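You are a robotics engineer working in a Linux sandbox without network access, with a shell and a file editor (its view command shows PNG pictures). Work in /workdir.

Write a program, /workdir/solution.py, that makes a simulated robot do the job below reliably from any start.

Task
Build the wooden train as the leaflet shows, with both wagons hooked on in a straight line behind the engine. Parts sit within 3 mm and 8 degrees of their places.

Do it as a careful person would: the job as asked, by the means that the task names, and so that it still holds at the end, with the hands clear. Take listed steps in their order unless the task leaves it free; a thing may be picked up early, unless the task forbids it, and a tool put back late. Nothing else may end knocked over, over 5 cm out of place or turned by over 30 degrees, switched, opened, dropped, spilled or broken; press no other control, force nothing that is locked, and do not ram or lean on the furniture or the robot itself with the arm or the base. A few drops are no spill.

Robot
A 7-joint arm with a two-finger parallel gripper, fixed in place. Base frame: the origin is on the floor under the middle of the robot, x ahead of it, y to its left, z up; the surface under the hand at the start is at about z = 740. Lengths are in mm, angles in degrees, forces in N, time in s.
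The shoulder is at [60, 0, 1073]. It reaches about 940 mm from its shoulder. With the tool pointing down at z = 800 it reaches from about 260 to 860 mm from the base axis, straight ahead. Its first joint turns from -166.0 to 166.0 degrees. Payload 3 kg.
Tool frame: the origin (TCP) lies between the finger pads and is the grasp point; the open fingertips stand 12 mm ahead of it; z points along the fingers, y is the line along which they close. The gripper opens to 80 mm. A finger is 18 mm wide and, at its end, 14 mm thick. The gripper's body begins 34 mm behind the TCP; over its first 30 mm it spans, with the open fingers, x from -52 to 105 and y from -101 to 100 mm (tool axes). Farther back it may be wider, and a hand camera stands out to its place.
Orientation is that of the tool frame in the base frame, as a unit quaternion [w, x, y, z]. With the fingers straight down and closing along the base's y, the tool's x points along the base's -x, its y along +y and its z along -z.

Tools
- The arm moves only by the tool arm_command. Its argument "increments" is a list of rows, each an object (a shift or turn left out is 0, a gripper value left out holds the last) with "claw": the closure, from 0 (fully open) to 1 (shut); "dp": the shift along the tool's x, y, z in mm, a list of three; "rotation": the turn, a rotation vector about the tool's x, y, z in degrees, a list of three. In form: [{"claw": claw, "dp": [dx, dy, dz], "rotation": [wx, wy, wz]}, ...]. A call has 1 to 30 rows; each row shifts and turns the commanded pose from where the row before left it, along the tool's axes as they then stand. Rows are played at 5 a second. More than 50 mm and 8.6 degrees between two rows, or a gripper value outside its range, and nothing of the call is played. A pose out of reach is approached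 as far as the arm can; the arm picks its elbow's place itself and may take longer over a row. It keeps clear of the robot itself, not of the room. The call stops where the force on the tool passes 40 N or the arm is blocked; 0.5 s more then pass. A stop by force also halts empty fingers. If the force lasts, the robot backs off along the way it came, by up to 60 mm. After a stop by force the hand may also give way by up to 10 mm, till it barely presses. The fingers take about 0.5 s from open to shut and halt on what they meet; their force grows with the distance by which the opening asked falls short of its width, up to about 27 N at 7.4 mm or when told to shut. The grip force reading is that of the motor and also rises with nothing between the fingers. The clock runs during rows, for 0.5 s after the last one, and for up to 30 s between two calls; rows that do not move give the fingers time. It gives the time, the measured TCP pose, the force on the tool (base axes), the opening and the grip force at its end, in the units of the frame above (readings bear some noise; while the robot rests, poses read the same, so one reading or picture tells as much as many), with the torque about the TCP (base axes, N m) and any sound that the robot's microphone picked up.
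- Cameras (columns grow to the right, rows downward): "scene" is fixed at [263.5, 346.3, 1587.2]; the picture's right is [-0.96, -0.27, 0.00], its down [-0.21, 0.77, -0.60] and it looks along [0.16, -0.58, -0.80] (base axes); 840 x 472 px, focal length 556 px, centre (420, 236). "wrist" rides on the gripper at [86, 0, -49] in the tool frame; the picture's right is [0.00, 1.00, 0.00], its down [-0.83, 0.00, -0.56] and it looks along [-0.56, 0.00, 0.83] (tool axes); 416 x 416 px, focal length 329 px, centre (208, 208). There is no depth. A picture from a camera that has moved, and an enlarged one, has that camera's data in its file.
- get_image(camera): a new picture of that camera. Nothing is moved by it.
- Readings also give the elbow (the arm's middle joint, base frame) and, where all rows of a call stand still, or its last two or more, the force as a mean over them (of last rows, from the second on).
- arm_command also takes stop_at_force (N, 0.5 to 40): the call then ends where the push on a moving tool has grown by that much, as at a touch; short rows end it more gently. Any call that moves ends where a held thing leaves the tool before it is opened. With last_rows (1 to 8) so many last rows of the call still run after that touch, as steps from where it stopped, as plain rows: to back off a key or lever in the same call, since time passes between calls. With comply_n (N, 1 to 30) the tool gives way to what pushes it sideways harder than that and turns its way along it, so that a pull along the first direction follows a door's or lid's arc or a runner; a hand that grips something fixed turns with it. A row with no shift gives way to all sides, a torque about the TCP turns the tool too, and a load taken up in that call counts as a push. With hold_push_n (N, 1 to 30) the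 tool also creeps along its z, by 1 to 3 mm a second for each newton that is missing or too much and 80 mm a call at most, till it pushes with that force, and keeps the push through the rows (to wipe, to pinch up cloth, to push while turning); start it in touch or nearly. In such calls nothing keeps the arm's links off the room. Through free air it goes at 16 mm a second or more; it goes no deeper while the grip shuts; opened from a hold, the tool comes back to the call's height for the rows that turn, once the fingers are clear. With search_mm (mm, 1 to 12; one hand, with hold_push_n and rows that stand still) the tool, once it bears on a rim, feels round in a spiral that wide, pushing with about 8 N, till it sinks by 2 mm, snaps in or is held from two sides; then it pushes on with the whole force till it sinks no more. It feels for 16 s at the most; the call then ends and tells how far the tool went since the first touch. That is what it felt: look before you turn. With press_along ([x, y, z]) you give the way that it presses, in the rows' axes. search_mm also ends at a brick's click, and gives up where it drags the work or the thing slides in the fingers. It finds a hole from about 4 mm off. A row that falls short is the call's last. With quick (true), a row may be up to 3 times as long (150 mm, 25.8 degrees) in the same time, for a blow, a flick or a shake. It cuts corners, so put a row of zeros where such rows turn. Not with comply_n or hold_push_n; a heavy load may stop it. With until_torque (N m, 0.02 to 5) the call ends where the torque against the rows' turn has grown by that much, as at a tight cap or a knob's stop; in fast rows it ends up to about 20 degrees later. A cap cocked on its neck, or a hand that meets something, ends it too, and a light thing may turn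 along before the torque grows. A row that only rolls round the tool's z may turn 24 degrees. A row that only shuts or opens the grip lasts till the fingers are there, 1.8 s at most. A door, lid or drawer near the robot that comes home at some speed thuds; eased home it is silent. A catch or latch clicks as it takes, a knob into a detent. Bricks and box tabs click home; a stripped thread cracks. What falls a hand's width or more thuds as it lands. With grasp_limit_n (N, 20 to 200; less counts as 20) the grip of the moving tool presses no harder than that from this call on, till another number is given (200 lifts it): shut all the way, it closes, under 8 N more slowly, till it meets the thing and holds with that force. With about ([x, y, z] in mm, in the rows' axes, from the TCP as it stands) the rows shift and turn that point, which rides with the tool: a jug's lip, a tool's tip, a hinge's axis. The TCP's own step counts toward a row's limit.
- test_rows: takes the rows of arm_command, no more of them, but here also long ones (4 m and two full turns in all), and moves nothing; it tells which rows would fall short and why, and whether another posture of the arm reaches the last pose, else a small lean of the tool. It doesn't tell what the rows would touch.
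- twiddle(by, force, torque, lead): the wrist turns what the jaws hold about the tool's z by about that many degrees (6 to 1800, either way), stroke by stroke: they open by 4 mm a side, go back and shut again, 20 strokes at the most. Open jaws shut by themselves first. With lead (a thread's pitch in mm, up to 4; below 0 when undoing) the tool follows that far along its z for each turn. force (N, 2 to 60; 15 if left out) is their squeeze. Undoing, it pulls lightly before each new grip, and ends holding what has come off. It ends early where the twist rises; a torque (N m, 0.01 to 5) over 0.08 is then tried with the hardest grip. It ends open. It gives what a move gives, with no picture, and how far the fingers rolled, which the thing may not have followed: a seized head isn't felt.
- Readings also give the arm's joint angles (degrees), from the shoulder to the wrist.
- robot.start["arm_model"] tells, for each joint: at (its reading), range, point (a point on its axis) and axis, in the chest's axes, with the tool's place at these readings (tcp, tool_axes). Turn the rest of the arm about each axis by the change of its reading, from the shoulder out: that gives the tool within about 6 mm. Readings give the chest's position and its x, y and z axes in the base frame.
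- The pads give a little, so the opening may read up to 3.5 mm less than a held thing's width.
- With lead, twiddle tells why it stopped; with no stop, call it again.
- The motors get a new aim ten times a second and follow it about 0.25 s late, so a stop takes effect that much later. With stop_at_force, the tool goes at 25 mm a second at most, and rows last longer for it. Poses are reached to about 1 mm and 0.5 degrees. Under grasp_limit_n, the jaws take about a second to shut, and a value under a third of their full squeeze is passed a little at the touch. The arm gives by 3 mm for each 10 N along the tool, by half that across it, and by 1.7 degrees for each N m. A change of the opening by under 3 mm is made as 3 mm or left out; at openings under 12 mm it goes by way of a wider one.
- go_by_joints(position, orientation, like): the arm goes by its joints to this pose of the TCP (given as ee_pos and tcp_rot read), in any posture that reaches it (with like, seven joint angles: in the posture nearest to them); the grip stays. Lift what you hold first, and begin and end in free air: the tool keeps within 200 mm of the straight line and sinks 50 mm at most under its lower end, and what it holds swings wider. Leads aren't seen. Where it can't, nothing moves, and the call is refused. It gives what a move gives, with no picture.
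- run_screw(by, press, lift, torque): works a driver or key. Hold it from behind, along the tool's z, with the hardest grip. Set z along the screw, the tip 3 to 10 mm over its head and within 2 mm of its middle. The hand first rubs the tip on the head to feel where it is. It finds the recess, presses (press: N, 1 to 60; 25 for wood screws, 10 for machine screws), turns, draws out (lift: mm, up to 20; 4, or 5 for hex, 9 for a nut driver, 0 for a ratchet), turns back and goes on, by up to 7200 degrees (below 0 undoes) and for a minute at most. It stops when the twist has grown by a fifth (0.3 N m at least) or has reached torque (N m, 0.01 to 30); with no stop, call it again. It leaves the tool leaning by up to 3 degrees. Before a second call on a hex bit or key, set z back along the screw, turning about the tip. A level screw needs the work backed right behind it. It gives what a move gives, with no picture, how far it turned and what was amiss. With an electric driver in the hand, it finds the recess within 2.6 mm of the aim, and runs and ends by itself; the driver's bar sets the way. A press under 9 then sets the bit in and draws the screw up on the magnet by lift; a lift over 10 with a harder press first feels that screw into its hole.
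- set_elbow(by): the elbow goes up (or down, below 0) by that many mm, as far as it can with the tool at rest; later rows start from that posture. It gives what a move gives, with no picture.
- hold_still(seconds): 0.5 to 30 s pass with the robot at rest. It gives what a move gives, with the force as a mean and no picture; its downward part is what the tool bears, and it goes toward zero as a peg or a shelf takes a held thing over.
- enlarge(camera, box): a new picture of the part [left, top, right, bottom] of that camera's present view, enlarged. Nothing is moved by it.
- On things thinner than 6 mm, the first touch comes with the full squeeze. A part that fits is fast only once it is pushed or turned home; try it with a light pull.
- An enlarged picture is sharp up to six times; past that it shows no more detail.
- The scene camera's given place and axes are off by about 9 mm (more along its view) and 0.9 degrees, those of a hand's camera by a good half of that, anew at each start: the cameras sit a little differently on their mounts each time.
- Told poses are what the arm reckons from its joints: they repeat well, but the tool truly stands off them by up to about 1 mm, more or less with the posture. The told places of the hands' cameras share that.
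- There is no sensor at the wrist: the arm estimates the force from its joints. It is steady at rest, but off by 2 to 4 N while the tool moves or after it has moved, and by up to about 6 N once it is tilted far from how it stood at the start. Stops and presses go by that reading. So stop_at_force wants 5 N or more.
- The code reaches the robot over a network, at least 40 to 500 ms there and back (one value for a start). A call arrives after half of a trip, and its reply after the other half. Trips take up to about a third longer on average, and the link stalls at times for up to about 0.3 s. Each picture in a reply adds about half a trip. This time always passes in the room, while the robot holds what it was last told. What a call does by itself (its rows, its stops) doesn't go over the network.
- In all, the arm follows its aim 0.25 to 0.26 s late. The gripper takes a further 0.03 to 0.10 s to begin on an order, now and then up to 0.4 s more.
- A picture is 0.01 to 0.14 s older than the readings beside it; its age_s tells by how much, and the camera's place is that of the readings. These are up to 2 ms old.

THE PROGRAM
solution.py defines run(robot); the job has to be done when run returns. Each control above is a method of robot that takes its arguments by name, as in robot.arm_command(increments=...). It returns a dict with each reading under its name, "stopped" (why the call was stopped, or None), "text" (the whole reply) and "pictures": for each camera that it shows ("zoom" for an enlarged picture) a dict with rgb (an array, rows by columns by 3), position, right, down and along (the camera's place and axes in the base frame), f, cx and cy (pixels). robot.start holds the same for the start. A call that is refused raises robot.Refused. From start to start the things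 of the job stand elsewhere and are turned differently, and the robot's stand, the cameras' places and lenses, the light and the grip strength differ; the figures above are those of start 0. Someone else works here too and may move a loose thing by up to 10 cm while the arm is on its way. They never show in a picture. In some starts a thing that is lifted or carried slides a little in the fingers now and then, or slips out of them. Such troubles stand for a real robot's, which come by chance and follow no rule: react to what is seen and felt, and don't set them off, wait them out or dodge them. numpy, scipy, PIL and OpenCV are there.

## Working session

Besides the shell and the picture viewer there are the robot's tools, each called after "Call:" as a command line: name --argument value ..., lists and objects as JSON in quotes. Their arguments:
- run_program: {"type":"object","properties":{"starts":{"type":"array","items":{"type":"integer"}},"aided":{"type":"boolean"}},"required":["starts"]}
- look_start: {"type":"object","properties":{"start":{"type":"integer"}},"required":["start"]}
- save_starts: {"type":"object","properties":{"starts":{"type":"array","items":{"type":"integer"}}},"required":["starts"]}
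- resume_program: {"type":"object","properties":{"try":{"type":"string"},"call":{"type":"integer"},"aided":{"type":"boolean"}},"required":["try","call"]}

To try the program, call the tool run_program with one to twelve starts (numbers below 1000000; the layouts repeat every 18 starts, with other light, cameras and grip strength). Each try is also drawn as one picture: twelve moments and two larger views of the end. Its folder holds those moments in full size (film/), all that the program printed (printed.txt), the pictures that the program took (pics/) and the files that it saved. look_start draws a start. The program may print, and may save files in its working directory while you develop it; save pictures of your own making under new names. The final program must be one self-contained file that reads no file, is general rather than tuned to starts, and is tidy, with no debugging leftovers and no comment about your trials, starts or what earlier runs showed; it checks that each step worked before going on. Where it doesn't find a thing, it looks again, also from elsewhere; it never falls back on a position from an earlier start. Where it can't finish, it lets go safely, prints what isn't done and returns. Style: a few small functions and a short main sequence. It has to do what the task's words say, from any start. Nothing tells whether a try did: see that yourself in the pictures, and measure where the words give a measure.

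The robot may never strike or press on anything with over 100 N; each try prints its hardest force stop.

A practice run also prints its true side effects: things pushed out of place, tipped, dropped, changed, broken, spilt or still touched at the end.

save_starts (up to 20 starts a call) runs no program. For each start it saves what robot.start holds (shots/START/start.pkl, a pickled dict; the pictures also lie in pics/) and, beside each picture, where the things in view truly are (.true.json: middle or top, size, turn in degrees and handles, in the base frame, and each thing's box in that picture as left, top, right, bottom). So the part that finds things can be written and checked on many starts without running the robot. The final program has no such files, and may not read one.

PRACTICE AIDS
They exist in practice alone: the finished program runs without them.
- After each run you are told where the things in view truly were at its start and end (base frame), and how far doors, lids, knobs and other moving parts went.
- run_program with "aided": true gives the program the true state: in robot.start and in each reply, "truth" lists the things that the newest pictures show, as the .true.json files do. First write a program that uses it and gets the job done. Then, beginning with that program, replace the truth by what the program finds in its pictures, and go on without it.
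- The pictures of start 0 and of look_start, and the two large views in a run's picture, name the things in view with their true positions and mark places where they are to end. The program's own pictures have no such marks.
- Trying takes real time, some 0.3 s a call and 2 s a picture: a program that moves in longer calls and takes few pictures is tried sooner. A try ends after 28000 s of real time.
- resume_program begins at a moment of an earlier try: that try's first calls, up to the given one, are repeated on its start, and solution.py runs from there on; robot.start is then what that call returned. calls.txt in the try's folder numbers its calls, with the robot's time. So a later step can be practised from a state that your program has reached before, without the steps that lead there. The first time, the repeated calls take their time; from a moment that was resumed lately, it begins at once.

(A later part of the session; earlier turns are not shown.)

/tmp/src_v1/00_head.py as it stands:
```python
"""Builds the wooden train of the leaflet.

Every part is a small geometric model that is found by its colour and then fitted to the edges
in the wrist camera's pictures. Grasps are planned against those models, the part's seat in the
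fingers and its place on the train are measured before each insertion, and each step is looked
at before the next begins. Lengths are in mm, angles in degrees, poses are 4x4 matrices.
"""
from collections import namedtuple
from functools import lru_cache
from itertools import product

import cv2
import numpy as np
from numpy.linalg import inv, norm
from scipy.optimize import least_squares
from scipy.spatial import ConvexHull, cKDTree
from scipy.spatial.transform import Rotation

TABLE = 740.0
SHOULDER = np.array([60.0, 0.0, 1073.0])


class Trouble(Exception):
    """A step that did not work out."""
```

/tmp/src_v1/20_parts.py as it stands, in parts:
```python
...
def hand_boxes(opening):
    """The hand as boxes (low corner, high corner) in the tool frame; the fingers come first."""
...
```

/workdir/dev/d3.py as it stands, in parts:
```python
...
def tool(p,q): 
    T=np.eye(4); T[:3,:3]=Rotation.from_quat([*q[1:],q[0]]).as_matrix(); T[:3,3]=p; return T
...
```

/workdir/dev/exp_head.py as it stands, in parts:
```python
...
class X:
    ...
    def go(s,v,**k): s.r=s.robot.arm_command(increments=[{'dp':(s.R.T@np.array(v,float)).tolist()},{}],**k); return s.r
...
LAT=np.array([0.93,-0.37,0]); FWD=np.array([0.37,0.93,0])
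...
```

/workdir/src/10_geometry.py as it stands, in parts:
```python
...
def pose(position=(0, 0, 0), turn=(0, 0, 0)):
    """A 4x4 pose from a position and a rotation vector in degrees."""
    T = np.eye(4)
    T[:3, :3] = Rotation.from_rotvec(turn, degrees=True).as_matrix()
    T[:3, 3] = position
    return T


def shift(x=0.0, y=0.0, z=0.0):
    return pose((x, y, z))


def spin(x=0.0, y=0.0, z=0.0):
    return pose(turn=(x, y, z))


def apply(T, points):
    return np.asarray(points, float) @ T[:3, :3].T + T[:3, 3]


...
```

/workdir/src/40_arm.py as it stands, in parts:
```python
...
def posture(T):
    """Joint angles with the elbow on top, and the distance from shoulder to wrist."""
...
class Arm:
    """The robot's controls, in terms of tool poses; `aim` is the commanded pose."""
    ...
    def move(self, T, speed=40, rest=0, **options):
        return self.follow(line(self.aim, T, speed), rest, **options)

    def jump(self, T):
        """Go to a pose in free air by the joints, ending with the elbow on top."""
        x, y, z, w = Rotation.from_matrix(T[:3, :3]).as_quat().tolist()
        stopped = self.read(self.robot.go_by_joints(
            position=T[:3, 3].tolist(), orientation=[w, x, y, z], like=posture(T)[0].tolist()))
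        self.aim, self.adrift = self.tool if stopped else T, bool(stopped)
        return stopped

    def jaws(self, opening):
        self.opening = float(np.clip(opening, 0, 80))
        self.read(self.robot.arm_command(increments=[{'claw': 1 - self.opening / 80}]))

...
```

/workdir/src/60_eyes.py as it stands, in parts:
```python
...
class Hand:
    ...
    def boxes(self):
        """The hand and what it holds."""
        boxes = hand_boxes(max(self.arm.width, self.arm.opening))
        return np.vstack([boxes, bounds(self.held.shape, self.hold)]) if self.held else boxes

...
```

```bash
cd /workdir; cat src/70_job.py dev/tail.py dev/exp_head.py
```

```text
# ---------------------------------------------------------------- the job

def approach(hand, mark, place):
    """Bring the tool to place(), which follows the mark as it is measured in each new picture."""
    views = []
    for _ in range(4):
        views.append(hand.look())
        if mark and hand.sight(mark, hand.arm.tool) > 0.25:
            before = mark.pose
            hand.locate(mark, views[:1] + views[1:][-1:])
            if max(differ(before, mark.pose)) > 8:
                raise Trouble(f'the {mark.name} has moved')
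        distance, angle = differ(hand.arm.aim, place())
        if distance < 2 and angle < 1.5:
            break
        hand.close_in(place())
    return place()


def descend(arm, above, depth):
    """Go straight down from a pose close by; True if the tool stopped at a touch."""
    return bool(arm.follow([above] + line(above, raised(above, -depth), 4), stop_at_force=7))


def pick(hand, move):
    arm, thing, grasp = hand.arm, move.thing, move.grasp
    thing.pose = move.start
    over = thing.shape.skin[:, 2].max() - grasp.tool[2, 3] + 22
    arm.jaws(grasp.opening)
    hand.travel(raised(thing.pose @ grasp.tool, over + 55))
    if descend(arm, approach(hand, thing, lambda: raised(thing.pose @ grasp.tool, over)), over):
        raise Trouble(f'the fingers met something on their way down to the {thing.name}')
    hand.take(thing, grasp)
    hand.check(arm.move(raised(arm.aim, 45), 20, rest=1))
    hand.look()


def lower(hand, mark, goal, entry, press):
    """Put the held thing down at goal(), from `entry` above it; True if it got there."""
    above = approach(hand, mark, lambda: raised(goal(), entry + 6) @ inv(hand.hold))
    descend(hand.arm, above, entry + 6 + press)
    hand.look()
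    return hand.held.pose[2, 3] - goal()[2, 3] < 2.5


def release(hand, rise):
    hand.let_go()
    hand.check(hand.arm.move(raised(hand.arm.aim, rise), 25, rest=1))


def park(hand, goal):
    thing = hand.held
    hand.travel(raised(goal, 40) @ inv(hand.hold))
    if not lower(hand, None, lambda: goal, 4, 3):
        raise Trouble(f'the {thing.name} met something on its way down to the table')
    release(hand, 80)
    hand.locate(thing, [hand.look()])


def mount(hand, goal):
    layout, thing, step = hand.layout, hand.held, hand.layout.todo[0]
    _, name, place, entry = STEPS[step]
    carrier = layout.named(name)[0]
    seat = inv(carrier.pose) @ goal
    overhangs = thing.kind.turn < 360 and abs(place[0]) > 50
    hand.travel(hand.vantage(carrier, raised(goal, entry + 6) @ inv(hand.hold)))
    for _ in range(3):
        if lower(hand, carrier, lambda: carrier.pose @ seat, entry, 0.5 if overhangs else 4):
            break
        gap = hand.held.pose[2, 3] - goal[2, 3]
        hand.check(hand.arm.move(raised(hand.arm.aim, entry + 25 - gap), 10, rest=1))
    else:
        raise Trouble(f'the {thing.name} does not go into its seat')
    layout.attach(step, thing, carrier, seat)
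    release(hand, entry + 55)
    view = hand.look()
    hand.locate(thing if thing.kind.turn == 360 else carrier, [view])
    hand.check_load(carrier, view)


def advance(hand):
    """Put the next part on the train, or move one that is in the way."""
    move, final = hand.layout.next_move()
    if hand.held and move.thing is not hand.held:
        move, final = hand.layout.parking(hand.held), False
    if not hand.held:
        pick(hand, move)
    (mount if final else park)(hand, move.goal)


def recover(hand):
    """Get clear after a trouble, and see where things are now."""
    place, held = np.r_[hand.arm.tool[:2, 3], TABLE], hand.held
    hand.rise(110)
    if held and hand.arm.width < held.grasp.width - 6:
        hand.layout.lose(held)
        hand.let_go()
    if not hand.held:
        hand.arm.jaws(80)
    hand.review(place)


def run(robot):
    hand = Hand(robot)
    hand.survey()
    setbacks, sure = 0, not hand.layout.missing
    while hand.layout.todo and setbacks < 5:
        try:
            if not sure:
                recover(hand)
            sure = True
            advance(hand)
        except Trouble:
            setbacks, sure = setbacks + 1, False
    hand.rise(150)


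# ======== dev tail
import pickle as _pk, time as _tm, traceback as _tb, sys as _sys
_LOG=open('log.txt','w'); _H=[None]; _N=[0]; _CALLS=[0]; _STORE=[]
def _log(*a):
    h=_H[0]; _LOG.write(f"[{_CALLS[0]} t{h.arm.reply['t'] if h else 0:.0f}] "+' '.join(str(x) for x in a)+'\n'); _LOG.flush()
def _f(T,d=1): return np.round(twist(T),d).tolist()
def _wrap(owner,name,after=None,before=None):
    g=globals(); old=getattr(owner,name) if owner else g[name]
    def new(*a,**k):
        c=before(*a,**k) if before else None
        r=old(*a,**k)
        if after: after(r,c,*a,**k)
        return r
    setattr(owner,name,new) if owner else g.__setitem__(name,new)
class _Rob:
    def __init__(s,r): s.r=r; s.start=r.start; s.Refused=r.Refused; s.truth=None
    def __getattr__(s,n):
        f=getattr(s.r,n)
        def g(**k):
            _CALLS[0]+=1; r=f(**k)
            if 'truth' in r: s.truth=r['truth']
            if r.get('stopped') and 'as was asked' not in r['stopped']: _log('STOPPED',n,r['stopped'],r.get('force'),r.get('grip_width'))
            for l in r['text'].split('\n'):
                if 'sound' in l or 'heard' in l: _log('SOUND',l)
            return r
        return g
_fits=[]; _ovs=[]
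_wrap(None,'fit',lambda r,c,*a,**k:_fits.append(r))
_wrap(None,'overlap',lambda r,c,*a,**k:_ovs.append(r[0]))
_wrap(None,'find',lambda r,c,t,vs,*a,**k:_log('  find',t.name,len(vs),[(round(float(s),2),*np.round(T[:3,3]).astype(int).tolist(),round(heading(T))) for s,T in r[:3]]))
_wrap(Layout,'lose',lambda r,c,l,t:_log('  LOST',t.name))
def _looked(v,c,h,*a):
    _N[0]+=1
    _STORE.append(dict(n=_N[0],call=_CALLS[0],rgb=cv2.imencode('.png',np.asarray(a[0]['rgb']))[1],cam={k:x for k,x in a[0].items() if k!='rgb'},width=a[1],done=len(h.layout.placed),
        things=[(t.name,t.pose,[(p.name,s) for p,s in t.load]) for t in h.layout.things],held=h.held and h.held.name,hold=h.hold if h.held else None,missing=[t.name for t in h.layout.missing],D=h.correction,tint=h.tint,mount=h.mount,fix=[T for _,T in h.layout.fixtures],truth=h.arm.robot.truth))
_wrap(Hand,'view',None,lambda h,*a:_looked(None,None,h,*a))
_wrap(Hand,'view',lambda v,c,h,*a:setattr(v,'n',_N[0]))
_wrap(Hand,'measure_hold',lambda r,c,h,v:_log(f'  hold v{_N[0]}',_f(inv(h.anchor)@h.hold),'SLID '+str(_f(inv(c)@h.anchor)) if c is not h.anchor else '',f'sup {max(f[1] for f in _fits):.2f}/{_fits[0][1]:.2f} n {len(_fits)} sh {_fits[0][2]:.2f} w {h.arm.width}' if _fits else 'hidden'),lambda h,v:(_fits.clear(),h.anchor)[1])
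_wrap(Hand,'locate',lambda r,c,h,t,vs:_log(f'  locate {t.name} v{[v.n for v in vs]}',_f(inv(c)@t.pose),'sup',[round(float(f[1]),2) for f in _fits],'ov',[round(float(o),2) for o in _ovs],f'sh {_fits[0][2]:.2f}'),lambda h,t,vs:(_fits.clear(),_ovs.clear(),t.pose)[2])
_wrap(Hand,'calibrate',lambda r,c,h,*a:_log('calibrated',len(r),_f(h.correction,2)))
_wrap(Hand,'survey',lambda r,c,h,*a:_log('surveyed',[(t.name,*np.round(t.pose[:2,3]).astype(int).tolist()) for t in h.layout.things]))
_wrap(Layout,'next_move',lambda r,c,l:_log('MOVE',l.todo[0],r[0].thing.name,'seat' if r[1] else 'PARK',f'cost {r[0].cost:.0f}','grip',np.round(r[0].grasp.tool[:3,3]).tolist(),r[0].grasp.width,'from',hand_terms(r[0].start@r[0].grasp.tool).round().tolist(),'to',hand_terms(r[0].goal@r[0].grasp.tool).round().tolist()))
_wrap(Arm,'move',lambda r,c,arm,T,*a,**k:_log('  move',_f(inv(c)@T),'err',_f(inv(T)@arm.tool),'F',arm.reply['force'],k.get('stop_at_force','')),lambda arm,*a,**k:arm.aim)
_wrap(None,'descend',lambda r,c,arm,T,d:_log('  descend',round(d,1),'TOUCH' if r else '','fix',_f(inv(c)@T),'err',_f(inv(raised(T,-d))@arm.tool),'F',arm.reply['force']),lambda arm,*a:arm.aim)
_wrap(None,'lower',lambda r,c,h,m,g,*a:_log('  lowered',r,h.held.name,_f(inv(g())@h.held.pose)))
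_wrap(Hand,'check_load',lambda r,c,h,t,v:_log('  load',[(p.name[:6],round(differ(f[0],t.pose@s)[0],1),round(float(f[1]),2),round(f[2],2)) for (p,s),f in zip(t.load,_fits)]),lambda *a:_fits.clear())
_wrap(Hand,'close_in',lambda r,c,h,T:_log('  close',_f(inv(c)@T),'err',_f(inv(T)@h.arm.tool)),lambda h,T:h.arm.aim)
_wrap(Arm,'jaws',lambda r,c,arm,o:_log('  jaws',o,arm.width,arm.reply['grip_force']))
_wrap(Hand,'travel',lambda r,c,h,T:_log('  travel',hand_terms(T).round().tolist(),'err',_f(inv(T)@h.arm.tool),'j',h.arm.reply['joint angles']))
_wrap(Hand,'__init__',lambda r,c,h,*a:_H.__setitem__(0,h))
_TR=[]
_wrap(Trouble,'__init__',lambda r,c,e,*a:(_TR.append(f'{len(_H[0].layout.placed)}:'+a[0][:50]),_log('TROUBLE',*a,f'v{_N[0]}',[round(float(f[1]),2) for f in _fits[-2:]],np.round(_ovs[-2:],2).tolist())))
_run=run
def run(robot):
    t=_tm.time(); c=_tm.process_time()
    try: _run(_Rob(robot))
    except Exception: _log(_tb.format_exc()); print('CRASH',_tb.format_exc()[-300:])
    _log('END',len(_H[0].layout.placed),f'real {_tm.time()-t:.0f} cpu {_tm.process_time()-c:.0f}'); print('done',len(_H[0].layout.placed),f'real {_tm.time()-t:.0f} cpu {_tm.process_time()-c:.0f}',_TR[:8])
    _pk.dump(_STORE,open('views.pkl','wb'))
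import numpy as np
from scipy.spatial.transform import Rotation
class X:
    def __init__(s,robot):
        s.robot=robot; r=robot.arm_command(increments=[{}]); w,x,y,z=r['tcp_rot']; s.R=Rotation.from_quat([x,y,z,w]).as_matrix(); s.r=r
    def go(s,v,**k): s.r=s.robot.arm_command(increments=[{'dp':(s.R.T@np.array(v,float)).tolist()},{}],**k); return s.r
    def jaws(s,o,**k): s.r=s.robot.arm_command(increments=[{'claw':1-o/80}],**k); return s.r
    def where(s,tag):
        T=s.robot.get_image(camera='wrist')['truth']; r=s.r
        c=[[int(x) for x in t['centre']] for n in ('black chimney','yellow steam dome') for t in T if t['name']==n]
        ok=len(c)==2 and abs(c[0][2]-820)<6 and abs(c[1][2]-813)<3
        print(tag,r['ee_pos'],r['grip_width'],r['grip_force'],c,'' if ok else 'POP'); return ok
    def note(s,tag):
        r=s.r; g=lambda n:next(([*map(int,t['centre']),int(t['yaw'])] for t in r['truth'] if t['name']==n),None)
        c=g('black chimney'); s.L=getattr(s,'L',[])+[f"{tag} w{r['grip_width']} g{r['grip_force']} F{r['force']} ch{c}"]
        d=g('yellow steam dome'); s.L[-1]+=f' dome{d}'; ok=c and abs(c[2]-820)<5 and d and abs(d[2]-813)<3
        if not ok: print('\n'.join(s.L[-3:]),'POP')
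        return ok
    def free(s):
        s.robot.get_image(camera='wrist')
        for o in (21,24,37): s.jaws(o)
        return s.note('first')
    def cycles(s,tag,n,side=1.0,up=0.0,steps=(37,),seed=0,shut=0,**k):
        rng=np.random.default_rng(seed)
        for i in range(n):
            s.jaws(shut,**k); s.note('shut'); w=s.r['grip_width'],s.r['grip_force']; v=np.r_[rng.uniform(-side,side,2),rng.uniform(0,up)]
            if side or up: s.go(v); s.note(v.round(1))
            for o in steps: s.jaws(o)
            if not s.note(f'{tag} {i}'): return False
            if side or up: s.go(-v)
        print(tag,n,'fine, width',w); return True
    def fixed(s,tag,n,fwd,lat,up=0,steps=(37,)):
        a=np.radians(68); v=np.r_[fwd*np.array([np.cos(a),np.sin(a)])+lat*np.array([np.sin(a),-np.cos(a)]),up]
        for i in range(n):
            v[:2]*=-1
            s.jaws(0); s.note('shut'); p=np.array(s.r['ee_pos']); s.go(v); s.note(f"{v.round(1)} moved {(s.r['ee_pos']-p).round(1)}")
            for o in steps: s.jaws(o)
            if not s.note(f'{tag} {i}'): return False
            if up: s.go((0,0,-up))
        print(tag,n,'fine'); return True
    def turn(s,rv,about=(0,0,0)):
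        n=int(np.abs(rv).max()/8)+1
        s.r=s.robot.arm_command(increments=[{'rotation':(np.array(rv,float)/n).tolist()}]*n+[{}],about=list(about))
        s.R=s.R@Rotation.from_rotvec(rv,degrees=True).as_matrix()
    def pic(s):
        import cv2
        return cv2.cvtColor(np.asarray(s.robot.get_image(camera='wrist')['pictures']['wrist']['rgb']),cv2.COLOR_RGB2GRAY).astype(np.float32)
    def dshift(s,a,b):
        import cv2
        M=np.eye(2,3,dtype=np.float32); g=lambda i:cv2.GaussianBlur(i[10:200,40:380],(0,0),1.5)
        try: M=cv2.findTransformECC(g(a),g(b),M,cv2.MOTION_TRANSLATION)[1]
        except Exception: return None
        return (M[:,2]/6.3).astype(float).round(2).tolist()
    def P(s):
        p=s.robot.get_image(camera='wrist')['pictures']['wrist']; C=np.c_[p['right'],p['down'],p['along']]
        return np.array(p['position'])+C@np.array([0,27,140.])
    def step(s,v): s.r=s.robot.arm_command(increments=[{'dp':(s.R.T@np.array(v,float)).tolist()}])
    def servo(s,h,tol=0.3,ztol=0.4,n=14):
        for k in range(n):
            e=h-s.P()
            if np.linalg.norm(e[:2])<tol and abs(e[2])<ztol: break
            s.step(e*(1 if k==0 else 0.7))
        return k,(-e).round(1).tolist()
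LAT=np.array([0.93,-0.37,0]); FWD=np.array([0.37,0.93,0])
def pushes(x,phi,n,dist=1.8,dz=-0.3,seed=0,back=0.0):
    rng=np.random.default_rng(seed); o=[]
    for i in range(n):
        x.jaws(0); a=np.radians(phi+rng.uniform(-15,15)); v=dist*(np.cos(a)*FWD+np.sin(a)*LAT)+(0,0,0)
        z=x.r['ee_pos'][2]; x.go(v); dz=x.r['ee_pos'][2]-z; x.jaws(37); o.append(f'{np.degrees(a):.0f}/{dz:.1f}')
        if not x.note(f'{phi} {i}'): print(phi,i,o[-6:]); return False
        x.go(-(v@LAT)*LAT*back)
    print(phi,n,'fine',x.L[-1]); return True
```

```bash
cd /workdir; tail -n +72 solution.py; cat runs/048_start9/printed.txt; tail -5 runs/048_start9/calls.txt | cut -c1-300
```

```text
    print(phi,n,'fine',x.L[-1]); return True
def run(robot):
    x=X(robot)
    if not x.free(): return
    x.go(-0.8*LAT); rng=np.random.default_rng(7)
    for i in range(30):
        x.jaws(0); x.note('shut'); v=np.r_[rng.uniform(-1,1,2),0]; x.go(v)
        rows=[{'claw':1-37/80,'rotation':[0,0,1]},{'rotation':[0,0,1]}]+[{'dp':[0,0,-1.5],'rotation':[0,0,-0.25]}]*8
        x.r=robot.arm_command(increments=rows)
        if not x.note(f'{i} open'): break
        x.go(-v-(0,0,12))
    print(i)
shut w23.4 g40.3 F[-2.0, 3.7, -0.1] ch[686, 11, 818, -117] dome[673, -19, 813, -98]
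2 open w36.6 g0.0 F[0.5, 4.8, -1.4] ch[685, 12, 818, -117] dome[673, -19, 813, -97]
shut w23.8 g40.0 F[0.7, 4.5, 0.8] ch[686, 11, 818, -118] dome[711, -32, 766, -94] POP
2 open w36.6 g0.0 F[0.5, 4.8, -1.4] ch[685, 12, 818, -117] dome[673, -19, 813, -97]
shut w23.8 g40.0 F[0.7, 4.5, 0.8] ch[686, 11, 818, -118] dome[711, -32, 766, -94]
3 open w36.6 g0.1 F[-0.1, 4.2, -1.4] ch[684, 13, 818, -118] dome[754, -84, 751, -37] POP
3
144 247.7 s arm_command
145 249.0 s arm_command
146 250.2 s arm_command
147 251.4 s arm_command
148 254.2 s arm_command
```

```bash
cd /workdir; cat dev/exp_head.py - > solution.py <<'EOF'
def state(x):
    g=lambda n:next(([*map(int,t['centre'])] for t in x.r['truth'] if t['name']==n),None)
    return g('black chimney'),g('yellow steam dome')
def run(robot):
    x=X(robot); robot.get_image(camera='wrist')
    x.go(-0.8*LAT); rng=np.random.default_rng(11); dome=True; v=np.zeros(3)
    for i in range(40):
        rows=[{'claw':1-37/80,'rotation':[0,0,1]},{'rotation':[0,0,1]}]+[{'dp':[0,0,-1.5],'rotation':[0,0,-0.25]}]*8
        x.r=robot.arm_command(increments=rows); c,d=state(x)
        if dome and not (d and abs(d[2]-813)<3): dome=False; print(i,'dome at open',d)
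        if not (c and abs(c[2]-820)<5): print(i,'chimney at open',c); break
        x.go(-v-(0,0,12))
        x.r=robot.arm_command(increments=[{'claw':1,'rotation':[0,0,0.5]}]+[{'rotation':[0,0,-0.5]},{'rotation':[0,0,0.5]}]*2+[{'rotation':[0,0,-0.5]}]); c,d=state(x)
        if dome and not (d and abs(d[2]-813)<3): dome=False; print(i,'dome at shut',d)
        if x.r['grip_width']<15: print(i,'lost',c); break
        v=np.r_[rng.uniform(-1,1,2),0]; x.go(v)
    print(i,c,d)
EOF
```

```text
(no output)
```

Call:
resume_program --try "runs/016_start9" --call 127 --aided true

```text
start 9: the program ran to its end; ended at 516 s after 163 calls; force stops 0; side effects: ft chimney is still touched; picture: runs/049_start9/film.png
truly, at the start (base frame, mm): toy engine middle [665.0, -37.0, 787.0], turned -112.0 degrees; red boiler block middle [449.0, 18.0, 760.0], turned -151.0 degrees; black chimney middle [830.0, -59.0, 762.0], turned -171.0 degrees; yellow steam dome middle [610.0, 115.0, 757.0], turned -82.0 degrees; yellow cab block middle [790.0, -115.0, 762.0], turned -77.0 degrees; black cab roof middle [519.0, -88.0, 748.0], turned -85.0 degrees; goods wagon middle [685.0, -471.0, 788.0], turned -92.0 degrees; orange long block middle [478.0, -389.0, 751.0], turned -2.0 degrees; white round block middle [675.0, -193.0, 751.0], turned 177.0 degrees; teal long block middle [784.0, 23.0, 751.0], turned 150.0 degrees; yellow round block middle [515.0, -487.0, 751.0], turned 140.0 degrees; green plank middle [508.0, 123.0, 746.0], turned 19.0 degrees; milk wagon middle [601.0, -513.0, 767.0], turned -96.0 degrees; toy milk churn middle [774.0, -172.0, 763.0], turned -71.0 degrees; toy milk churn middle [442.0, -180.0, 763.0], turned -147.0 degrees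; toy milk churn middle [425.0, -481.0, 763.0], turned 5.0 degrees
truly, at the end (base frame, mm): toy engine middle [668.0, -35.0, 787.0], turned -115.0 degrees; red boiler block middle [682.0, -4.0, 790.0], turned -117.0 degrees; black chimney middle [686.0, 0.0, 824.0], turned -167.0 degrees; yellow steam dome middle [673.0, -19.0, 813.0], turned -103.0 degrees; yellow cab block middle [659.0, -55.0, 792.0], turned -114.0 degrees; black cab roof middle [659.0, -55.0, 821.0], turned -114.0 degrees; goods wagon middle [685.0, -471.0, 788.0], turned -92.0 degrees; orange long block middle [478.0, -389.0, 751.0], turned -2.0 degrees; white round block middle [675.0, -193.0, 751.0], turned 177.0 degrees; teal long block middle [784.0, 23.0, 751.0], turned 150.0 degrees; yellow round block middle [515.0, -487.0, 751.0], turned 140.0 degrees; green plank middle [508.0, 123.0, 746.0], turned 19.0 degrees; milk wagon middle [601.0, -513.0, 767.0], turned -96.0 degrees; toy milk churn middle [774.0, -172.0, 763.0], turned -71.0 degrees; toy milk churn middle [442.0, -180.0, 763.0], turned -147.0 degrees; toy milk churn middle [425.0, -481.0, 763.0], turned 5.0 degrees
39 [686, 0, 825] [673, -19, 813]
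```

View /workdir/runs/049_start9/film.png

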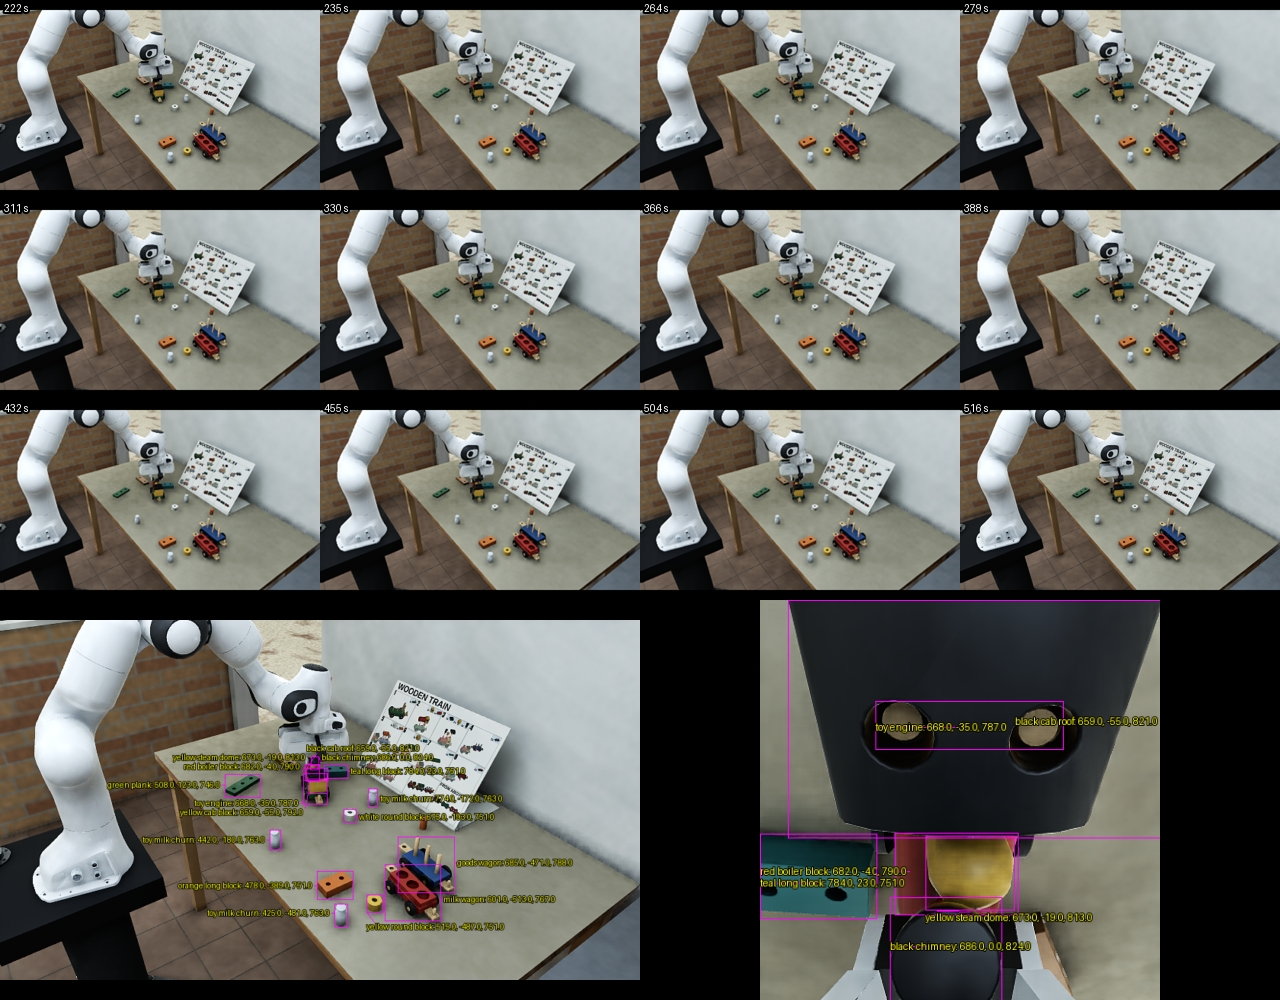

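```bash
cd /workdir; ls runs/049_start9; grep -n "" runs/049_start9/calls.txt | tail -3; grep -n "MOVE 4" -A14 runs/016_start9/log.txt | cut -c1-200
```

```text
calls.txt
film
film.png
pics
printed.txt
solution.py
288:288 513.0 s arm_command
289:289 515.0 s arm_command
290:290 516.2 s arm_command
118:[109 t192] MOVE 4 chimney seat cost 8 grip [0.0, 0.0, 37.0] 24 from [-4.0, 775.0, 777.0, 21.0, 0.0, 0.0] to [1.0, 626.0, 833.0, 67.0, 0.0, 0.0]
119-[110 t195]   jaws 37 38.0 0.1
120-[112 t199]   travel [-4.0, 775.0, 862.0, 21.0, 0.0, 0.0] err [-0.8, 0.2, -0.9, 0.2, 0.1, -0.2] j [-4.2, 56.7, -0.1, 61.2, -0.1, 62.1, -21.0]
121-[113 t199]   locate chimney v[46] [-0.7, 1.2, -0.7, 0.0, 0.0, -0.2] sup [0.88] ov [0.91] sh 1.00
122-[114 t202]   close [0.7, 1.2, 55.7, -0.0, 0.0, 0.2] err [0.2, 0.8, 0.4, 0.1, 0.1, 0.1]
123-[115 t202]   locate chimney v[46, 47] [0.0, 0.0, -0.0, 0.0, -0.0, -2.2] sup [0.74] ov [0.89] sh 1.00
124-[116 t204]   close [-0.0, -0.0, 0.0, -0.0, -0.0, 2.2] err [-0.2, 0.4, 0.1, 0.1, 0.2, -0.0]
125-[117 t204]   locate chimney v[46, 48] [-0.1, 0.1, 0.2, -0.0, -0.0, -1.3] sup [0.76] ov [0.89] sh 1.00
126-[118 t207]   descend 30.2  fix [0.1, 0.1, -0.2, 0.0, -0.0, 1.3] err [0.0, 0.3, -0.2, 0.1, 0.2, 0.0] F [0.1, 2.8, 0.0]
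127-[119 t208]   jaws 0 23.8 40.4
128-[120 t210]   move [-0.0, -0.0, -45.0, -0.0, -0.0, -0.0] err [-0.2, 0.5, -0.1, 0.1, 0.2, 0.0] F [-1.5, 3.2, -2.3] 
129-[121 t210]   hold v49 [-0.0, -0.1, 0.3, -0.5, 0.1, -0.4]  sup 0.69/0.65 n 28 sh 0.74 w 23.8
130-[122 t215]   travel [1.0, 626.0, 917.0, 67.0, -0.0, 0.0] err [-0.9, 0.0, 0.3, -0.0, -0.0, -0.0] j [-8.9, 24.4, 10.7, 109.4, -5.4, 47.1, -63.6]
131-[123 t215]   hold v50 [0.0, -0.1, 0.2, -0.4, 0.0, -0.4]  sup 0.69/0.68 n 28 sh 0.74 w 23.8
132-[123 t215]   locate engine v[50] [0.5, -0.3, 0.4, -0.0, -0.3, 0.1] sup [0.68] ov [0.91] sh 0.79
```

```bash
cd /workdir; cat dev/exp_head.py - > solution.py <<'EOF'
def state(x):
    g=lambda n:next(([*map(int,t['centre'])] for t in x.r['truth'] if t['name']==n),None)
    return g('black chimney'),g('yellow steam dome'),g('red boiler block')
def run(robot):
    x=X(robot); robot.get_image(camera='wrist'); f=open('log.txt','w')
    x.go(-0.8*LAT); rng=np.random.default_rng(11); dome=True; v=np.zeros(3)
    for i in range(40):
        rows=[{'claw':1-37/80,'rotation':[0,0,1]},{'rotation':[0,0,1]}]+[{'dp':[0,0,-1.5],'rotation':[0,0,-0.25]}]*8
        x.r=robot.arm_command(increments=rows); c,d,b=state(x); print(i,'open',x.r['ee_pos'],c,d,b,file=f)
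        if not (c and abs(c[2]-820)<5): print(i,'chimney at open',c); break
        x.go(-v-(0,0,12))
        x.r=robot.arm_command(increments=[{'claw':1,'rotation':[0,0,0.5]}]+[{'rotation':[0,0,-0.5]},{'rotation':[0,0,0.5]}]*2+[{'rotation':[0,0,-0.5]}]); c,d,b=state(x)
        print(i,'shut',x.r['ee_pos'],c,d,b,x.r['grip_width'],x.r['force'],file=f)
        if i%4==0: robot.get_image(camera='wrist')
        if x.r['grip_width']<15: print(i,'lost',c); break
        v=np.r_[rng.uniform(-1,1,2),0]; x.go(v)
    print(i,c,d); f.close()
EOF
```

```text
(no output)
```

Call:
resume_program --try "runs/016_start9" --call 127 --aided true

```text
start 9: the program ran to its end; ended at 266 s after 26 calls; force stops 0; side effects: none; picture: runs/050_start9/film.png
truly, at the start (base frame, mm): toy engine middle [665.0, -37.0, 787.0], turned -112.0 degrees; red boiler block middle [449.0, 18.0, 760.0], turned -151.0 degrees; black chimney middle [830.0, -59.0, 762.0], turned -171.0 degrees; yellow steam dome middle [610.0, 115.0, 757.0], turned -82.0 degrees; yellow cab block middle [790.0, -115.0, 762.0], turned -77.0 degrees; black cab roof middle [519.0, -88.0, 748.0], turned -85.0 degrees; goods wagon middle [685.0, -471.0, 788.0], turned -92.0 degrees; orange long block middle [478.0, -389.0, 751.0], turned -2.0 degrees; white round block middle [675.0, -193.0, 751.0], turned 177.0 degrees; teal long block middle [784.0, 23.0, 751.0], turned 150.0 degrees; yellow round block middle [515.0, -487.0, 751.0], turned 140.0 degrees; green plank middle [508.0, 123.0, 746.0], turned 19.0 degrees; milk wagon middle [601.0, -513.0, 767.0], turned -96.0 degrees; toy milk churn middle [774.0, -172.0, 763.0], turned -71.0 degrees; toy milk churn middle [442.0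, -180.0, 763.0], turned -147.0 degrees; toy milk churn middle [425.0, -481.0, 763.0], turned 5.0 degrees
truly, at the end (base frame, mm): toy engine middle [668.0, -32.0, 787.0], turned -112.0 degrees; red boiler block middle [681.0, -1.0, 790.0], turned -113.0 degrees; black chimney middle [684.0, 6.0, 825.0], turned -164.0 degrees; yellow steam dome middle [676.0, -17.0, 813.0], turned -99.0 degrees; yellow cab block middle [660.0, -53.0, 792.0], turned -111.0 degrees; black cab roof middle [659.0, -53.0, 821.0], turned -111.0 degrees; goods wagon middle [685.0, -471.0, 788.0], turned -92.0 degrees; orange long block middle [478.0, -389.0, 751.0], turned -2.0 degrees; white round block middle [675.0, -193.0, 751.0], turned 177.0 degrees; teal long block middle [784.0, 23.0, 751.0], turned 150.0 degrees; yellow round block middle [515.0, -487.0, 751.0], turned 140.0 degrees; green plank middle [508.0, 123.0, 746.0], turned 19.0 degrees; milk wagon middle [601.0, -513.0, 767.0], turned -96.0 degrees; toy milk churn middle [774.0, -172.0, 763.0], turned -71.0 degrees; toy milk churn middle [442.0, -180.0, 763.0], turned -147.0 degrees; toy milk churn middle [425.0, -481.0, 763.0], turned 5.0 degrees
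5 chimney at open [684, 6, 825]
5 [684, 6, 825] [676, -17, 813]
```

```bash
cd /workdir; cat runs/050_start9/log.txt | tr -d ' ' | cut -c1-110
```

```text
0open[685.1,12.7,844.7][679,8,823][677,-16,813][682,0,790]
0shut[685.3,12.1,832.2][683,6,825][675,-15,813][679,1,790]16.8[-2.7,3.9,-0.8]
1open[684.6,11.7,844.4][682,7,824][675,-15,813][679,1,790]
1shut[685.1,12.4,832.0][683,6,824][675,-15,813][680,1,790]16.8[-1.5,1.9,2.3]
2open[685.2,10.7,844.2][683,5,824][675,-16,813][679,0,790]
2shut[685.1,12.0,832.0][682,6,824][675,-16,813][679,0,790]16.8[0.1,3.8,2.1]
3open[684.2,12.7,844.2][682,6,824][675,-16,813][679,0,790]
3shut[684.7,11.3,832.1][682,6,824][675,-16,813][680,0,790]16.8[0.4,4.9,1.0]
4open[684.6,10.2,844.8][682,5,824][674,-17,813][679,-1,790]
4shut[685.1,11.1,831.9][683,5,825][675,-18,813][681,-1,790]16.8[-1.6,3.8,1.5]
5open[686.8,11.4,843.9][684,6,825][676,-17,813][681,-1,790]
```

```bash
cd /workdir
cat src/00_head.py src/10_geometry.py src/20_parts.py src/40_arm.py - > solution.py <<'EOF'
def lowest(T, boxes):
    return min(apply(T, boxes.mean(1))[:, 2] - np.ptp(boxes, axis=1) @ np.abs(T[2, :3]) / 2)
def run(robot):
    arm=Arm(robot); arm.jaws(35); B=hand_boxes(35)
    for tilt in (0,-20,-30,-38,45,55,65,75):
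        T=pose((570,-290,0))@spin(y=180+tilt)
        T=shift(z=TABLE-lowest(T,B))@T
        up=shift(z=60)@T
        try: s=arm.jump(up)
        except robot.Refused as e: print(tilt,'refused',e); continue
        arm.move(shift(z=8)@T,20,rest=1)
        s=arm.move(shift(z=-30)@T,3,stop_at_force=6)
        print(tilt,'model',round(T[2,3]-TABLE,1),'touch',round(arm.tool[2,3]-TABLE,1),arm.reply['force'],arm.reply['ft_torque'],arm.reply['joint angles'],posture(T)[0].round())
        arm.move(up,20)
EOF
```

```text
(no output)
```

Call:
run_program --starts '[9]'

```text
start 9: the program ran to its end; ended at 53 s after 27 calls; force stops 0; side effects: none; picture: runs/051_start9/film.png
truly, at the start (base frame, mm): toy engine middle [665.0, -37.0, 787.0], turned -112.0 degrees; red boiler block middle [449.0, 18.0, 760.0], turned -151.0 degrees; black chimney middle [830.0, -59.0, 762.0], turned -171.0 degrees; yellow steam dome middle [610.0, 115.0, 757.0], turned -82.0 degrees; yellow cab block middle [790.0, -115.0, 762.0], turned -77.0 degrees; black cab roof middle [519.0, -88.0, 748.0], turned -85.0 degrees; goods wagon middle [685.0, -471.0, 788.0], turned -92.0 degrees; orange long block middle [478.0, -389.0, 751.0], turned -2.0 degrees; white round block middle [675.0, -193.0, 751.0], turned 177.0 degrees; teal long block middle [784.0, 23.0, 751.0], turned 150.0 degrees; yellow round block middle [515.0, -487.0, 751.0], turned 140.0 degrees; green plank middle [508.0, 123.0, 746.0], turned 19.0 degrees; milk wagon middle [601.0, -513.0, 767.0], turned -96.0 degrees; toy milk churn middle [774.0, -172.0, 763.0], turned -71.0 degrees; toy milk churn middle [442.0, -180.0, 763.0], turned -147.0 degrees; toy milk churn middle [425.0, -481.0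, 763.0], turned 5.0 degrees
truly, at the end (base frame, mm): toy engine middle [665.0, -37.0, 787.0], turned -112.0 degrees; red boiler block middle [449.0, 18.0, 760.0], turned -151.0 degrees; yellow steam dome middle [610.0, 115.0, 757.0], turned -82.0 degrees; black cab roof middle [519.0, -88.0, 748.0], turned -85.0 degrees; goods wagon middle [685.0, -471.0, 788.0], turned -92.0 degrees; orange long block middle [478.0, -389.0, 751.0], turned -2.0 degrees; white round block middle [675.0, -193.0, 751.0], turned 177.0 degrees; teal long block middle [784.0, 23.0, 751.0], turned 150.0 degrees; yellow round block middle [515.0, -487.0, 751.0], turned 140.0 degrees; green plank middle [508.0, 123.0, 746.0], turned 19.0 degrees; milk wagon middle [601.0, -513.0, 767.0], turned -96.0 degrees; toy milk churn middle [442.0, -180.0, 763.0], turned -147.0 degrees; toy milk churn middle [425.0, -481.0, 763.0], turned 5.0 degrees; orange tail lamp middle [811.0, -341.0, 757.0], turned 120.0 degrees; goods wagon front wheel middle [687.0, -435.0, 757.0], turned to -0.0 degrees (shut 0.0, open 360.0); milk wagon front wheel middle [604.0, -477.0, 757.0], turned to -0.0 degrees (shut 0.0, open 360.0)
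truly, parts that move: goods wagon front wheel turns from 0 (shut) to 360 (open) degrees: -0 at the start, -0 to -0 on the way, -0 at the end; milk wagon front wheel turns from 0 (shut) to 360 (open) degrees: -0 at the start, -0 to -0 on the way, -0 at the end
0 model 12.0 touch 12.6 [-1.6, 3.7, 2.0] [-0.52, -0.04, 0.04] [-29.2, 38.0, -0.4, 116.6, 0.6, 25.4, -30.0] [-30.  38.   0. 117.   0.  25. -30.]
-20 model 14.4 touch 14.7 [-1.9, 0.5, 0.6] [-0.24, -0.17, 0.0] [-47.9, 39.0, 18.2, 126.1, 15.8, 0.0, -51.2] [-28.  37.   0. 125.   0.   9. -59.]
-30 model 23.6 touch 15.2 [-2.9, 3.5, 1.4] [-0.45, -0.23, -0.04] [-65.1, 46.4, 37.3, 127.2, 31.7, -12.1, -75.2] [-26.  36.   0. 123.   0.  14. -99.]
-38 model 39.6 touch 19.4 [-4.4, 3.3, -1.9] [-0.43, -0.49, -0.06] [-78.2, 55.2, 47.9, 129.6, 23.0, -20.4, -77.7] [ -28.   34.    0.  121.    0.   19. -132.]
45 refused it found no way there; nothing moved
55 model 18.8 touch 16.8 [1.2, 1.5, 1.5] [-0.1, 0.02, -0.03] [-17.0, 70.3, -9.9, 56.5, -11.0, 104.5, -22.4] [-23.  70.   0.  56.   0. 106. -19.]
65 model 29.9 touch 35.2 [2.0, -1.1, -0.2] [-0.1, 0.1, -0.25] [-15.5, 88.5, -20.5, 24.9, -6.3, 127.5, -29.3] [-21.  87.   0.  27.   0. 127. -24.]
75 refused it found no way there; nothing moved
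```

```bash
cd /workdir; cat src/00_head.py src/10_geometry.py src/20_parts.py src/40_arm.py - > solution.py <<'EOF'
def lowest(T, boxes):
    return min(apply(T, boxes.mean(1))[:, 2] - np.ptp(boxes, axis=1) @ np.abs(T[2, :3]) / 2)
def run(robot):
    arm=Arm(robot); arm.jaws(35); B=hand_boxes(35)
    for yaw,tilt in ((150,-30),(150,-38),(150,-46),(-30,50),(-30,58),(-30,66),(-30,74)):
        T=pose((570,-290,0),(0,0,yaw-180))@spin(y=180+tilt) if 0 else pose((570,-290,0),(0,0,60 if tilt<0 else 40))@spin(y=180+tilt)
        T=shift(z=TABLE-lowest(T,B))@T
        up=shift(z=60)@T
        try: s=arm.jump(up)
        except robot.Refused as e: print(tilt,'refused',e); continue
        arm.move(shift(z=8)@T,20,rest=1)
        s=arm.move(shift(z=-40)@T,3,stop_at_force=8)
        print(tilt,'model',round(T[2,3]-TABLE,1),'touch',round(arm.tool[2,3]-TABLE,1),round(np.degrees(np.arcsin(arm.tool[2,0])),1),s[:40] if s else s,arm.reply['force'],np.round(arm.reply['joint angles']),posture(T)[0].round())
        if tilt in(-46,66): robot.get_image(camera='scene')
        arm.move(up,20)
EOF
```

```text
(no output)
```

Call:
run_program --starts '[9]'

```text
start 9: the program ran to its end; ended at 55 s after 31 calls; force stops 0; side effects: none; picture: runs/052_start9/film.png
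truly, at the start (base frame, mm): toy engine middle [665.0, -37.0, 787.0], turned -112.0 degrees; red boiler block middle [449.0, 18.0, 760.0], turned -151.0 degrees; black chimney middle [830.0, -59.0, 762.0], turned -171.0 degrees; yellow steam dome middle [610.0, 115.0, 757.0], turned -82.0 degrees; yellow cab block middle [790.0, -115.0, 762.0], turned -77.0 degrees; black cab roof middle [519.0, -88.0, 748.0], turned -85.0 degrees; goods wagon middle [685.0, -471.0, 788.0], turned -92.0 degrees; orange long block middle [478.0, -389.0, 751.0], turned -2.0 degrees; white round block middle [675.0, -193.0, 751.0], turned 177.0 degrees; teal long block middle [784.0, 23.0, 751.0], turned 150.0 degrees; yellow round block middle [515.0, -487.0, 751.0], turned 140.0 degrees; green plank middle [508.0, 123.0, 746.0], turned 19.0 degrees; milk wagon middle [601.0, -513.0, 767.0], turned -96.0 degrees; toy milk churn middle [774.0, -172.0, 763.0], turned -71.0 degrees; toy milk churn middle [442.0, -180.0, 763.0], turned -147.0 degrees; toy milk churn middle [425.0, -481.0, 763.0], turned 5.0 degrees
truly, at the end (base frame, mm): toy engine middle [679.0, -10.0, 787.0], turned -113.0 degrees; red boiler block middle [449.0, 18.0, 760.0], turned -151.0 degrees; yellow steam dome middle [610.0, 115.0, 757.0], turned -82.0 degrees; black cab roof middle [519.0, -88.0, 748.0], turned -85.0 degrees; goods wagon middle [685.0, -471.0, 788.0], turned -92.0 degrees; orange long block middle [477.0, -390.0, 751.0], turned -3.0 degrees; teal long block middle [784.0, 23.0, 751.0], turned 150.0 degrees; yellow round block middle [515.0, -487.0, 751.0], turned 140.0 degrees; green plank middle [508.0, 123.0, 746.0], turned 19.0 degrees; milk wagon middle [601.0, -513.0, 767.0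], turned -96.0 degrees; toy milk churn middle [442.0, -180.0, 763.0], turned -147.0 degrees; toy milk churn middle [425.0, -481.0, 763.0], turned 5.0 degrees; orange tail lamp middle [811.0, -341.0, 757.0], turned 120.0 degrees; goods wagon front wheel middle [687.0, -435.0, 757.0], turned to -0.0 degrees (shut 0.0, open 360.0); milk wagon front wheel middle [604.0, -477.0, 757.0], turned to -0.0 degrees (shut 0.0, open 360.0); goods wagon rear wheel middle [684.0, -509.0, 757.0], turned to -0.0 degrees (shut 0.0, open 360.0)
truly, parts that move: goods wagon front wheel turns from 0 (shut) to 360 (open) degrees: -0 at the start, -0 to -0 on the way, -0 at the end; milk wagon front wheel turns from 0 (shut) to 360 (open) degrees: -0 at the start, -0 to -0 on the way, -0 at the end; goods wagon rear wheel turns from 0 (shut) to 360 (open) degrees: -0 at the start, -0 to -0 on the way, -0 at the end
-30 model 23.6 touch 27.1 -29.9 stopped in row 5: the force on the tool  [-1.6, 2.7, 2.2] [ -61.   42.   27.  114.   21.   35. -118.] [ -35.   39.    0.  111.    0.   43. -134.]
-38 model 39.6 touch 41.5 -37.7 stopped in row 6: the force on the tool  [-2.8, 0.5, 5.8] [ -64.   42.   28.  112.   28.   41. -125.] [ -38.   39.    0.  110.    0.   51. -138.]
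-46 model 54.9 touch 55.9 -45.5 stopped in row 6: the force on the tool  [-2.2, 2.0, -0.3] [ -69.   44.   31.  110.   33.   47. -129.] [ -40.   39.    0.  108.    0.   59. -141.]
50 model 14.6 touch 15.1 50.0 stopped in row 6: the force on the tool  [-1.1, 5.4, 2.4] [  1.  54. -23.  93. -24.  67. -42.] [-18.  52.   0.  92.   0.  74. -32.]
58 model 22.2 touch 20.5 57.8 stopped in row 7: the force on the tool  [-2.3, 1.6, -1.5] [  3.  58. -24.  88. -27.  74. -40.] [-16.  55.   0.  87.   0.  83. -31.]
66 model 30.9 touch 29.2 65.8 stopped in row 7: the force on the tool  [-2.4, 3.9, 0.8] [  4.  62. -24.  83. -29.  82. -40.] [-14.  59.   0.  82.   0.  92. -31.]
74 model 39.1 touch 37.9 73.9 stopped in row 7: the force on the tool  [-2.3, 2.0, 0.9] [  6.  66. -25.  78. -31.  90. -41.] [-13.  63.   0.  76.   0. 100. -32.]
```

```bash
cd /workdir; cat dev/ed.py dev/show.py; cat dev/t_plan.py; grep -n "TROUBLE" runs/016_start*/log.txt | head -20
```

```text
def sub(path, old, new, all=False):
    path='/workdir/'+path; s=open(path).read()
    assert s.count(old)>=1 and (all or s.count(old)==1), (path, s.count(old), old)
    open(path,'w').write(s.replace(old,new))
def between(path, a, b, new):
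    path='/workdir/'+path; s=open(path).read()
    i=s.index(a); j=s.index(b,i+1) if b else len(s)
    open(path,'w').write(s[:i]+new+s[j:])
# show.py RUN n1 n2 ... : overlays of stored views (model as it was at the NEXT stored view)
exec(open('/workdir/dev/load.py').read())
K=catalogue(); LEAF=leaflet()
def stored(run): return pickle.load(open(f'/workdir/runs/{run}/views.pkl','rb'))
def rebuild(S,n,after=True):
    e=S[n-1]; nx=S[min(n,len(S)-1)] if after else e
    v=View(dict(e['cam'],rgb=cv2.imdecode(e['rgb'],-1)),nx['D'],tint=nx['tint']); v.tool=v.told@inv(e['mount']); v.cover=[(fingers(round(e['width'])),v.tool)]
    B=[]
    for name,T,load in nx['things']:
        if name==e['held'] and (name!='churn' or norm(T[:3,3]-v.tool[:3,3])<120): continue
        B+=[(K[name].shape,T)]+[(K[p].shape,T@s) for p,s in load]
    H=(K[e['held']].shape,v.tool@(nx['hold'] if nx['held']==e['held'] else e['hold'])) if e['held'] else None
    return v,B,H,e
if __name__=='__main__' and len(sys.argv)>2:
    S=stored(sys.argv[1]); ims=[]; k=float(os.environ.get('K',1))
    for a in sys.argv[2:]:
        n=int(a.rstrip('rc')); v,B,H,e=rebuild(S,n)
        im=cv2.resize(show_colours(v),None,fx=k,fy=k) if a[-1]=='c' else overlay(v,[] if a[-1]=='r' else B+([H] if H else []),k)
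        cv2.putText(im,a,(4,18),0,0.6,(0,255,255),2); ims.append(im)
    montage(ims,min(len(ims),int(os.environ.get('C',4))),'/workdir/dev/a.png')
exec(open('/workdir/dev/load.py').read())
LEAF=leaflet()
for n in map(int,sys.argv[1:]):
    L=Layout(); K=L.kinds
    F=pickle.load(open(f'dev/found{n}.pkl','rb'))
    truth=json.load(open(f'shots/{n}/pics/000_scene.true.json'))['things']
    L.things=[Thing(NAMES[t['name']],K[NAMES[t['name']]],true_pose(t)) for t in truth if t['name'] in NAMES]+[Thing('lamp',K['lamp'],F[-1]),Thing('spare plank',K['spare plank'],F[-11])]
    L.area=ConvexHull(np.vstack([cloud([t.body for t in L.things])[:,:2],apply(F[0],[(0,-210,0),(0,210,0)])[:,:2]]))
    L.fixtures.append((LEAF,F[0])); out=[]; t0=time.time()
    try:
      for it in range(40):
        if L.done==16: break
        m,final=L.next_move(); t=m.thing; tl=np.degrees(np.arccos(np.clip(-m.grasp.tool[2,2],-1,1)))
        if not final: out.append(f'PARK {t.name} {m.cost:.0f} t{tl:.0f}')
        elif m.cost>35 or tl>1: out.append(f'{t.name} {m.cost:.0f} t{tl:.0f}')
        t.pose=m.goal
        if final:
            t.loose=False; c=L.named(STEPS[L.done][1])[0]
            if 'wagon' not in t.name: c.shape=c.shape.joined(t.shape,inv(c.pose)@t.pose); L.things.remove(t)
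            L.done+=1
    except Trouble as e: out.append(f'TROUBLE {e}')
    print(n,L.done,' | '.join(out),f'{time.time()-t0:.0f}s',flush=True)
    cv2.imwrite(f"dev/l{n%2}.png",draw_layout(L,L.coming(16)))
runs/016_start1/log.txt:59:[62 t114] TROUBLE the arm stopped: stopped in row 5: the held thing left the tool; the commanded pose is now the measured one v26 [0.99] [0.99]
runs/016_start1/log.txt:159:[148 t245] TROUBLE the chimney is not in its seat v57 [0.61, 0.44] [0.88]
runs/016_start1/log.txt:168:[214 t324] TROUBLE cannot find: chimney v89 [0.55, 0.67] [0.49, 0.0]
runs/016_start1/log.txt:177:[279 t399] TROUBLE cannot find: chimney v121 [0.41, 0.68] [0.51, 0.0]
runs/016_start1/log.txt:186:[344 t475] TROUBLE cannot find: chimney v153 [0.7, 0.2] [0.49, 0.0]
runs/016_start3/log.txt:75:[78 t135] TROUBLE the roof is not where it was v32 [0.15] [0.02]
runs/016_start3/log.txt:151:[143 t233] TROUBLE the dome is not in its seat v56 [0.98, 0.01] [0.77]
runs/016_start3/log.txt:159:[175 t277] TROUBLE no way to move the dome v71 [0.4, 0.59] [0.65, 0.0]
runs/016_start3/log.txt:164:[182 t293] TROUBLE no way to move the dome v74 [0.76, 0.83] [0.0, 0.0]
runs/016_start3/log.txt:169:[189 t309] TROUBLE no way to move the dome v77 [0.73, 0.79] [0.0, 0.0]
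runs/016_start9/log.txt:144:[130 t226] TROUBLE the dome is not in its seat v53 [0.96, 0.03] [0.75]
runs/016_start9/log.txt:153:[196 t316] TROUBLE cannot find: dome v85 [1.0, 0.99] [0.0, 0.0]
runs/016_start9/log.txt:162:[261 t405] TROUBLE cannot find: dome v117 [1.0, 1.0] [0.0, 0.0]
runs/016_start9/log.txt:171:[326 t495] TROUBLE cannot find: dome v149 [1.0, 1.0] [0.0, 0.0]
runs/016_start9/log.txt:180:[391 t586] TROUBLE cannot find: dome v181 [1.0, 0.93] [0.0, 0.0]
```

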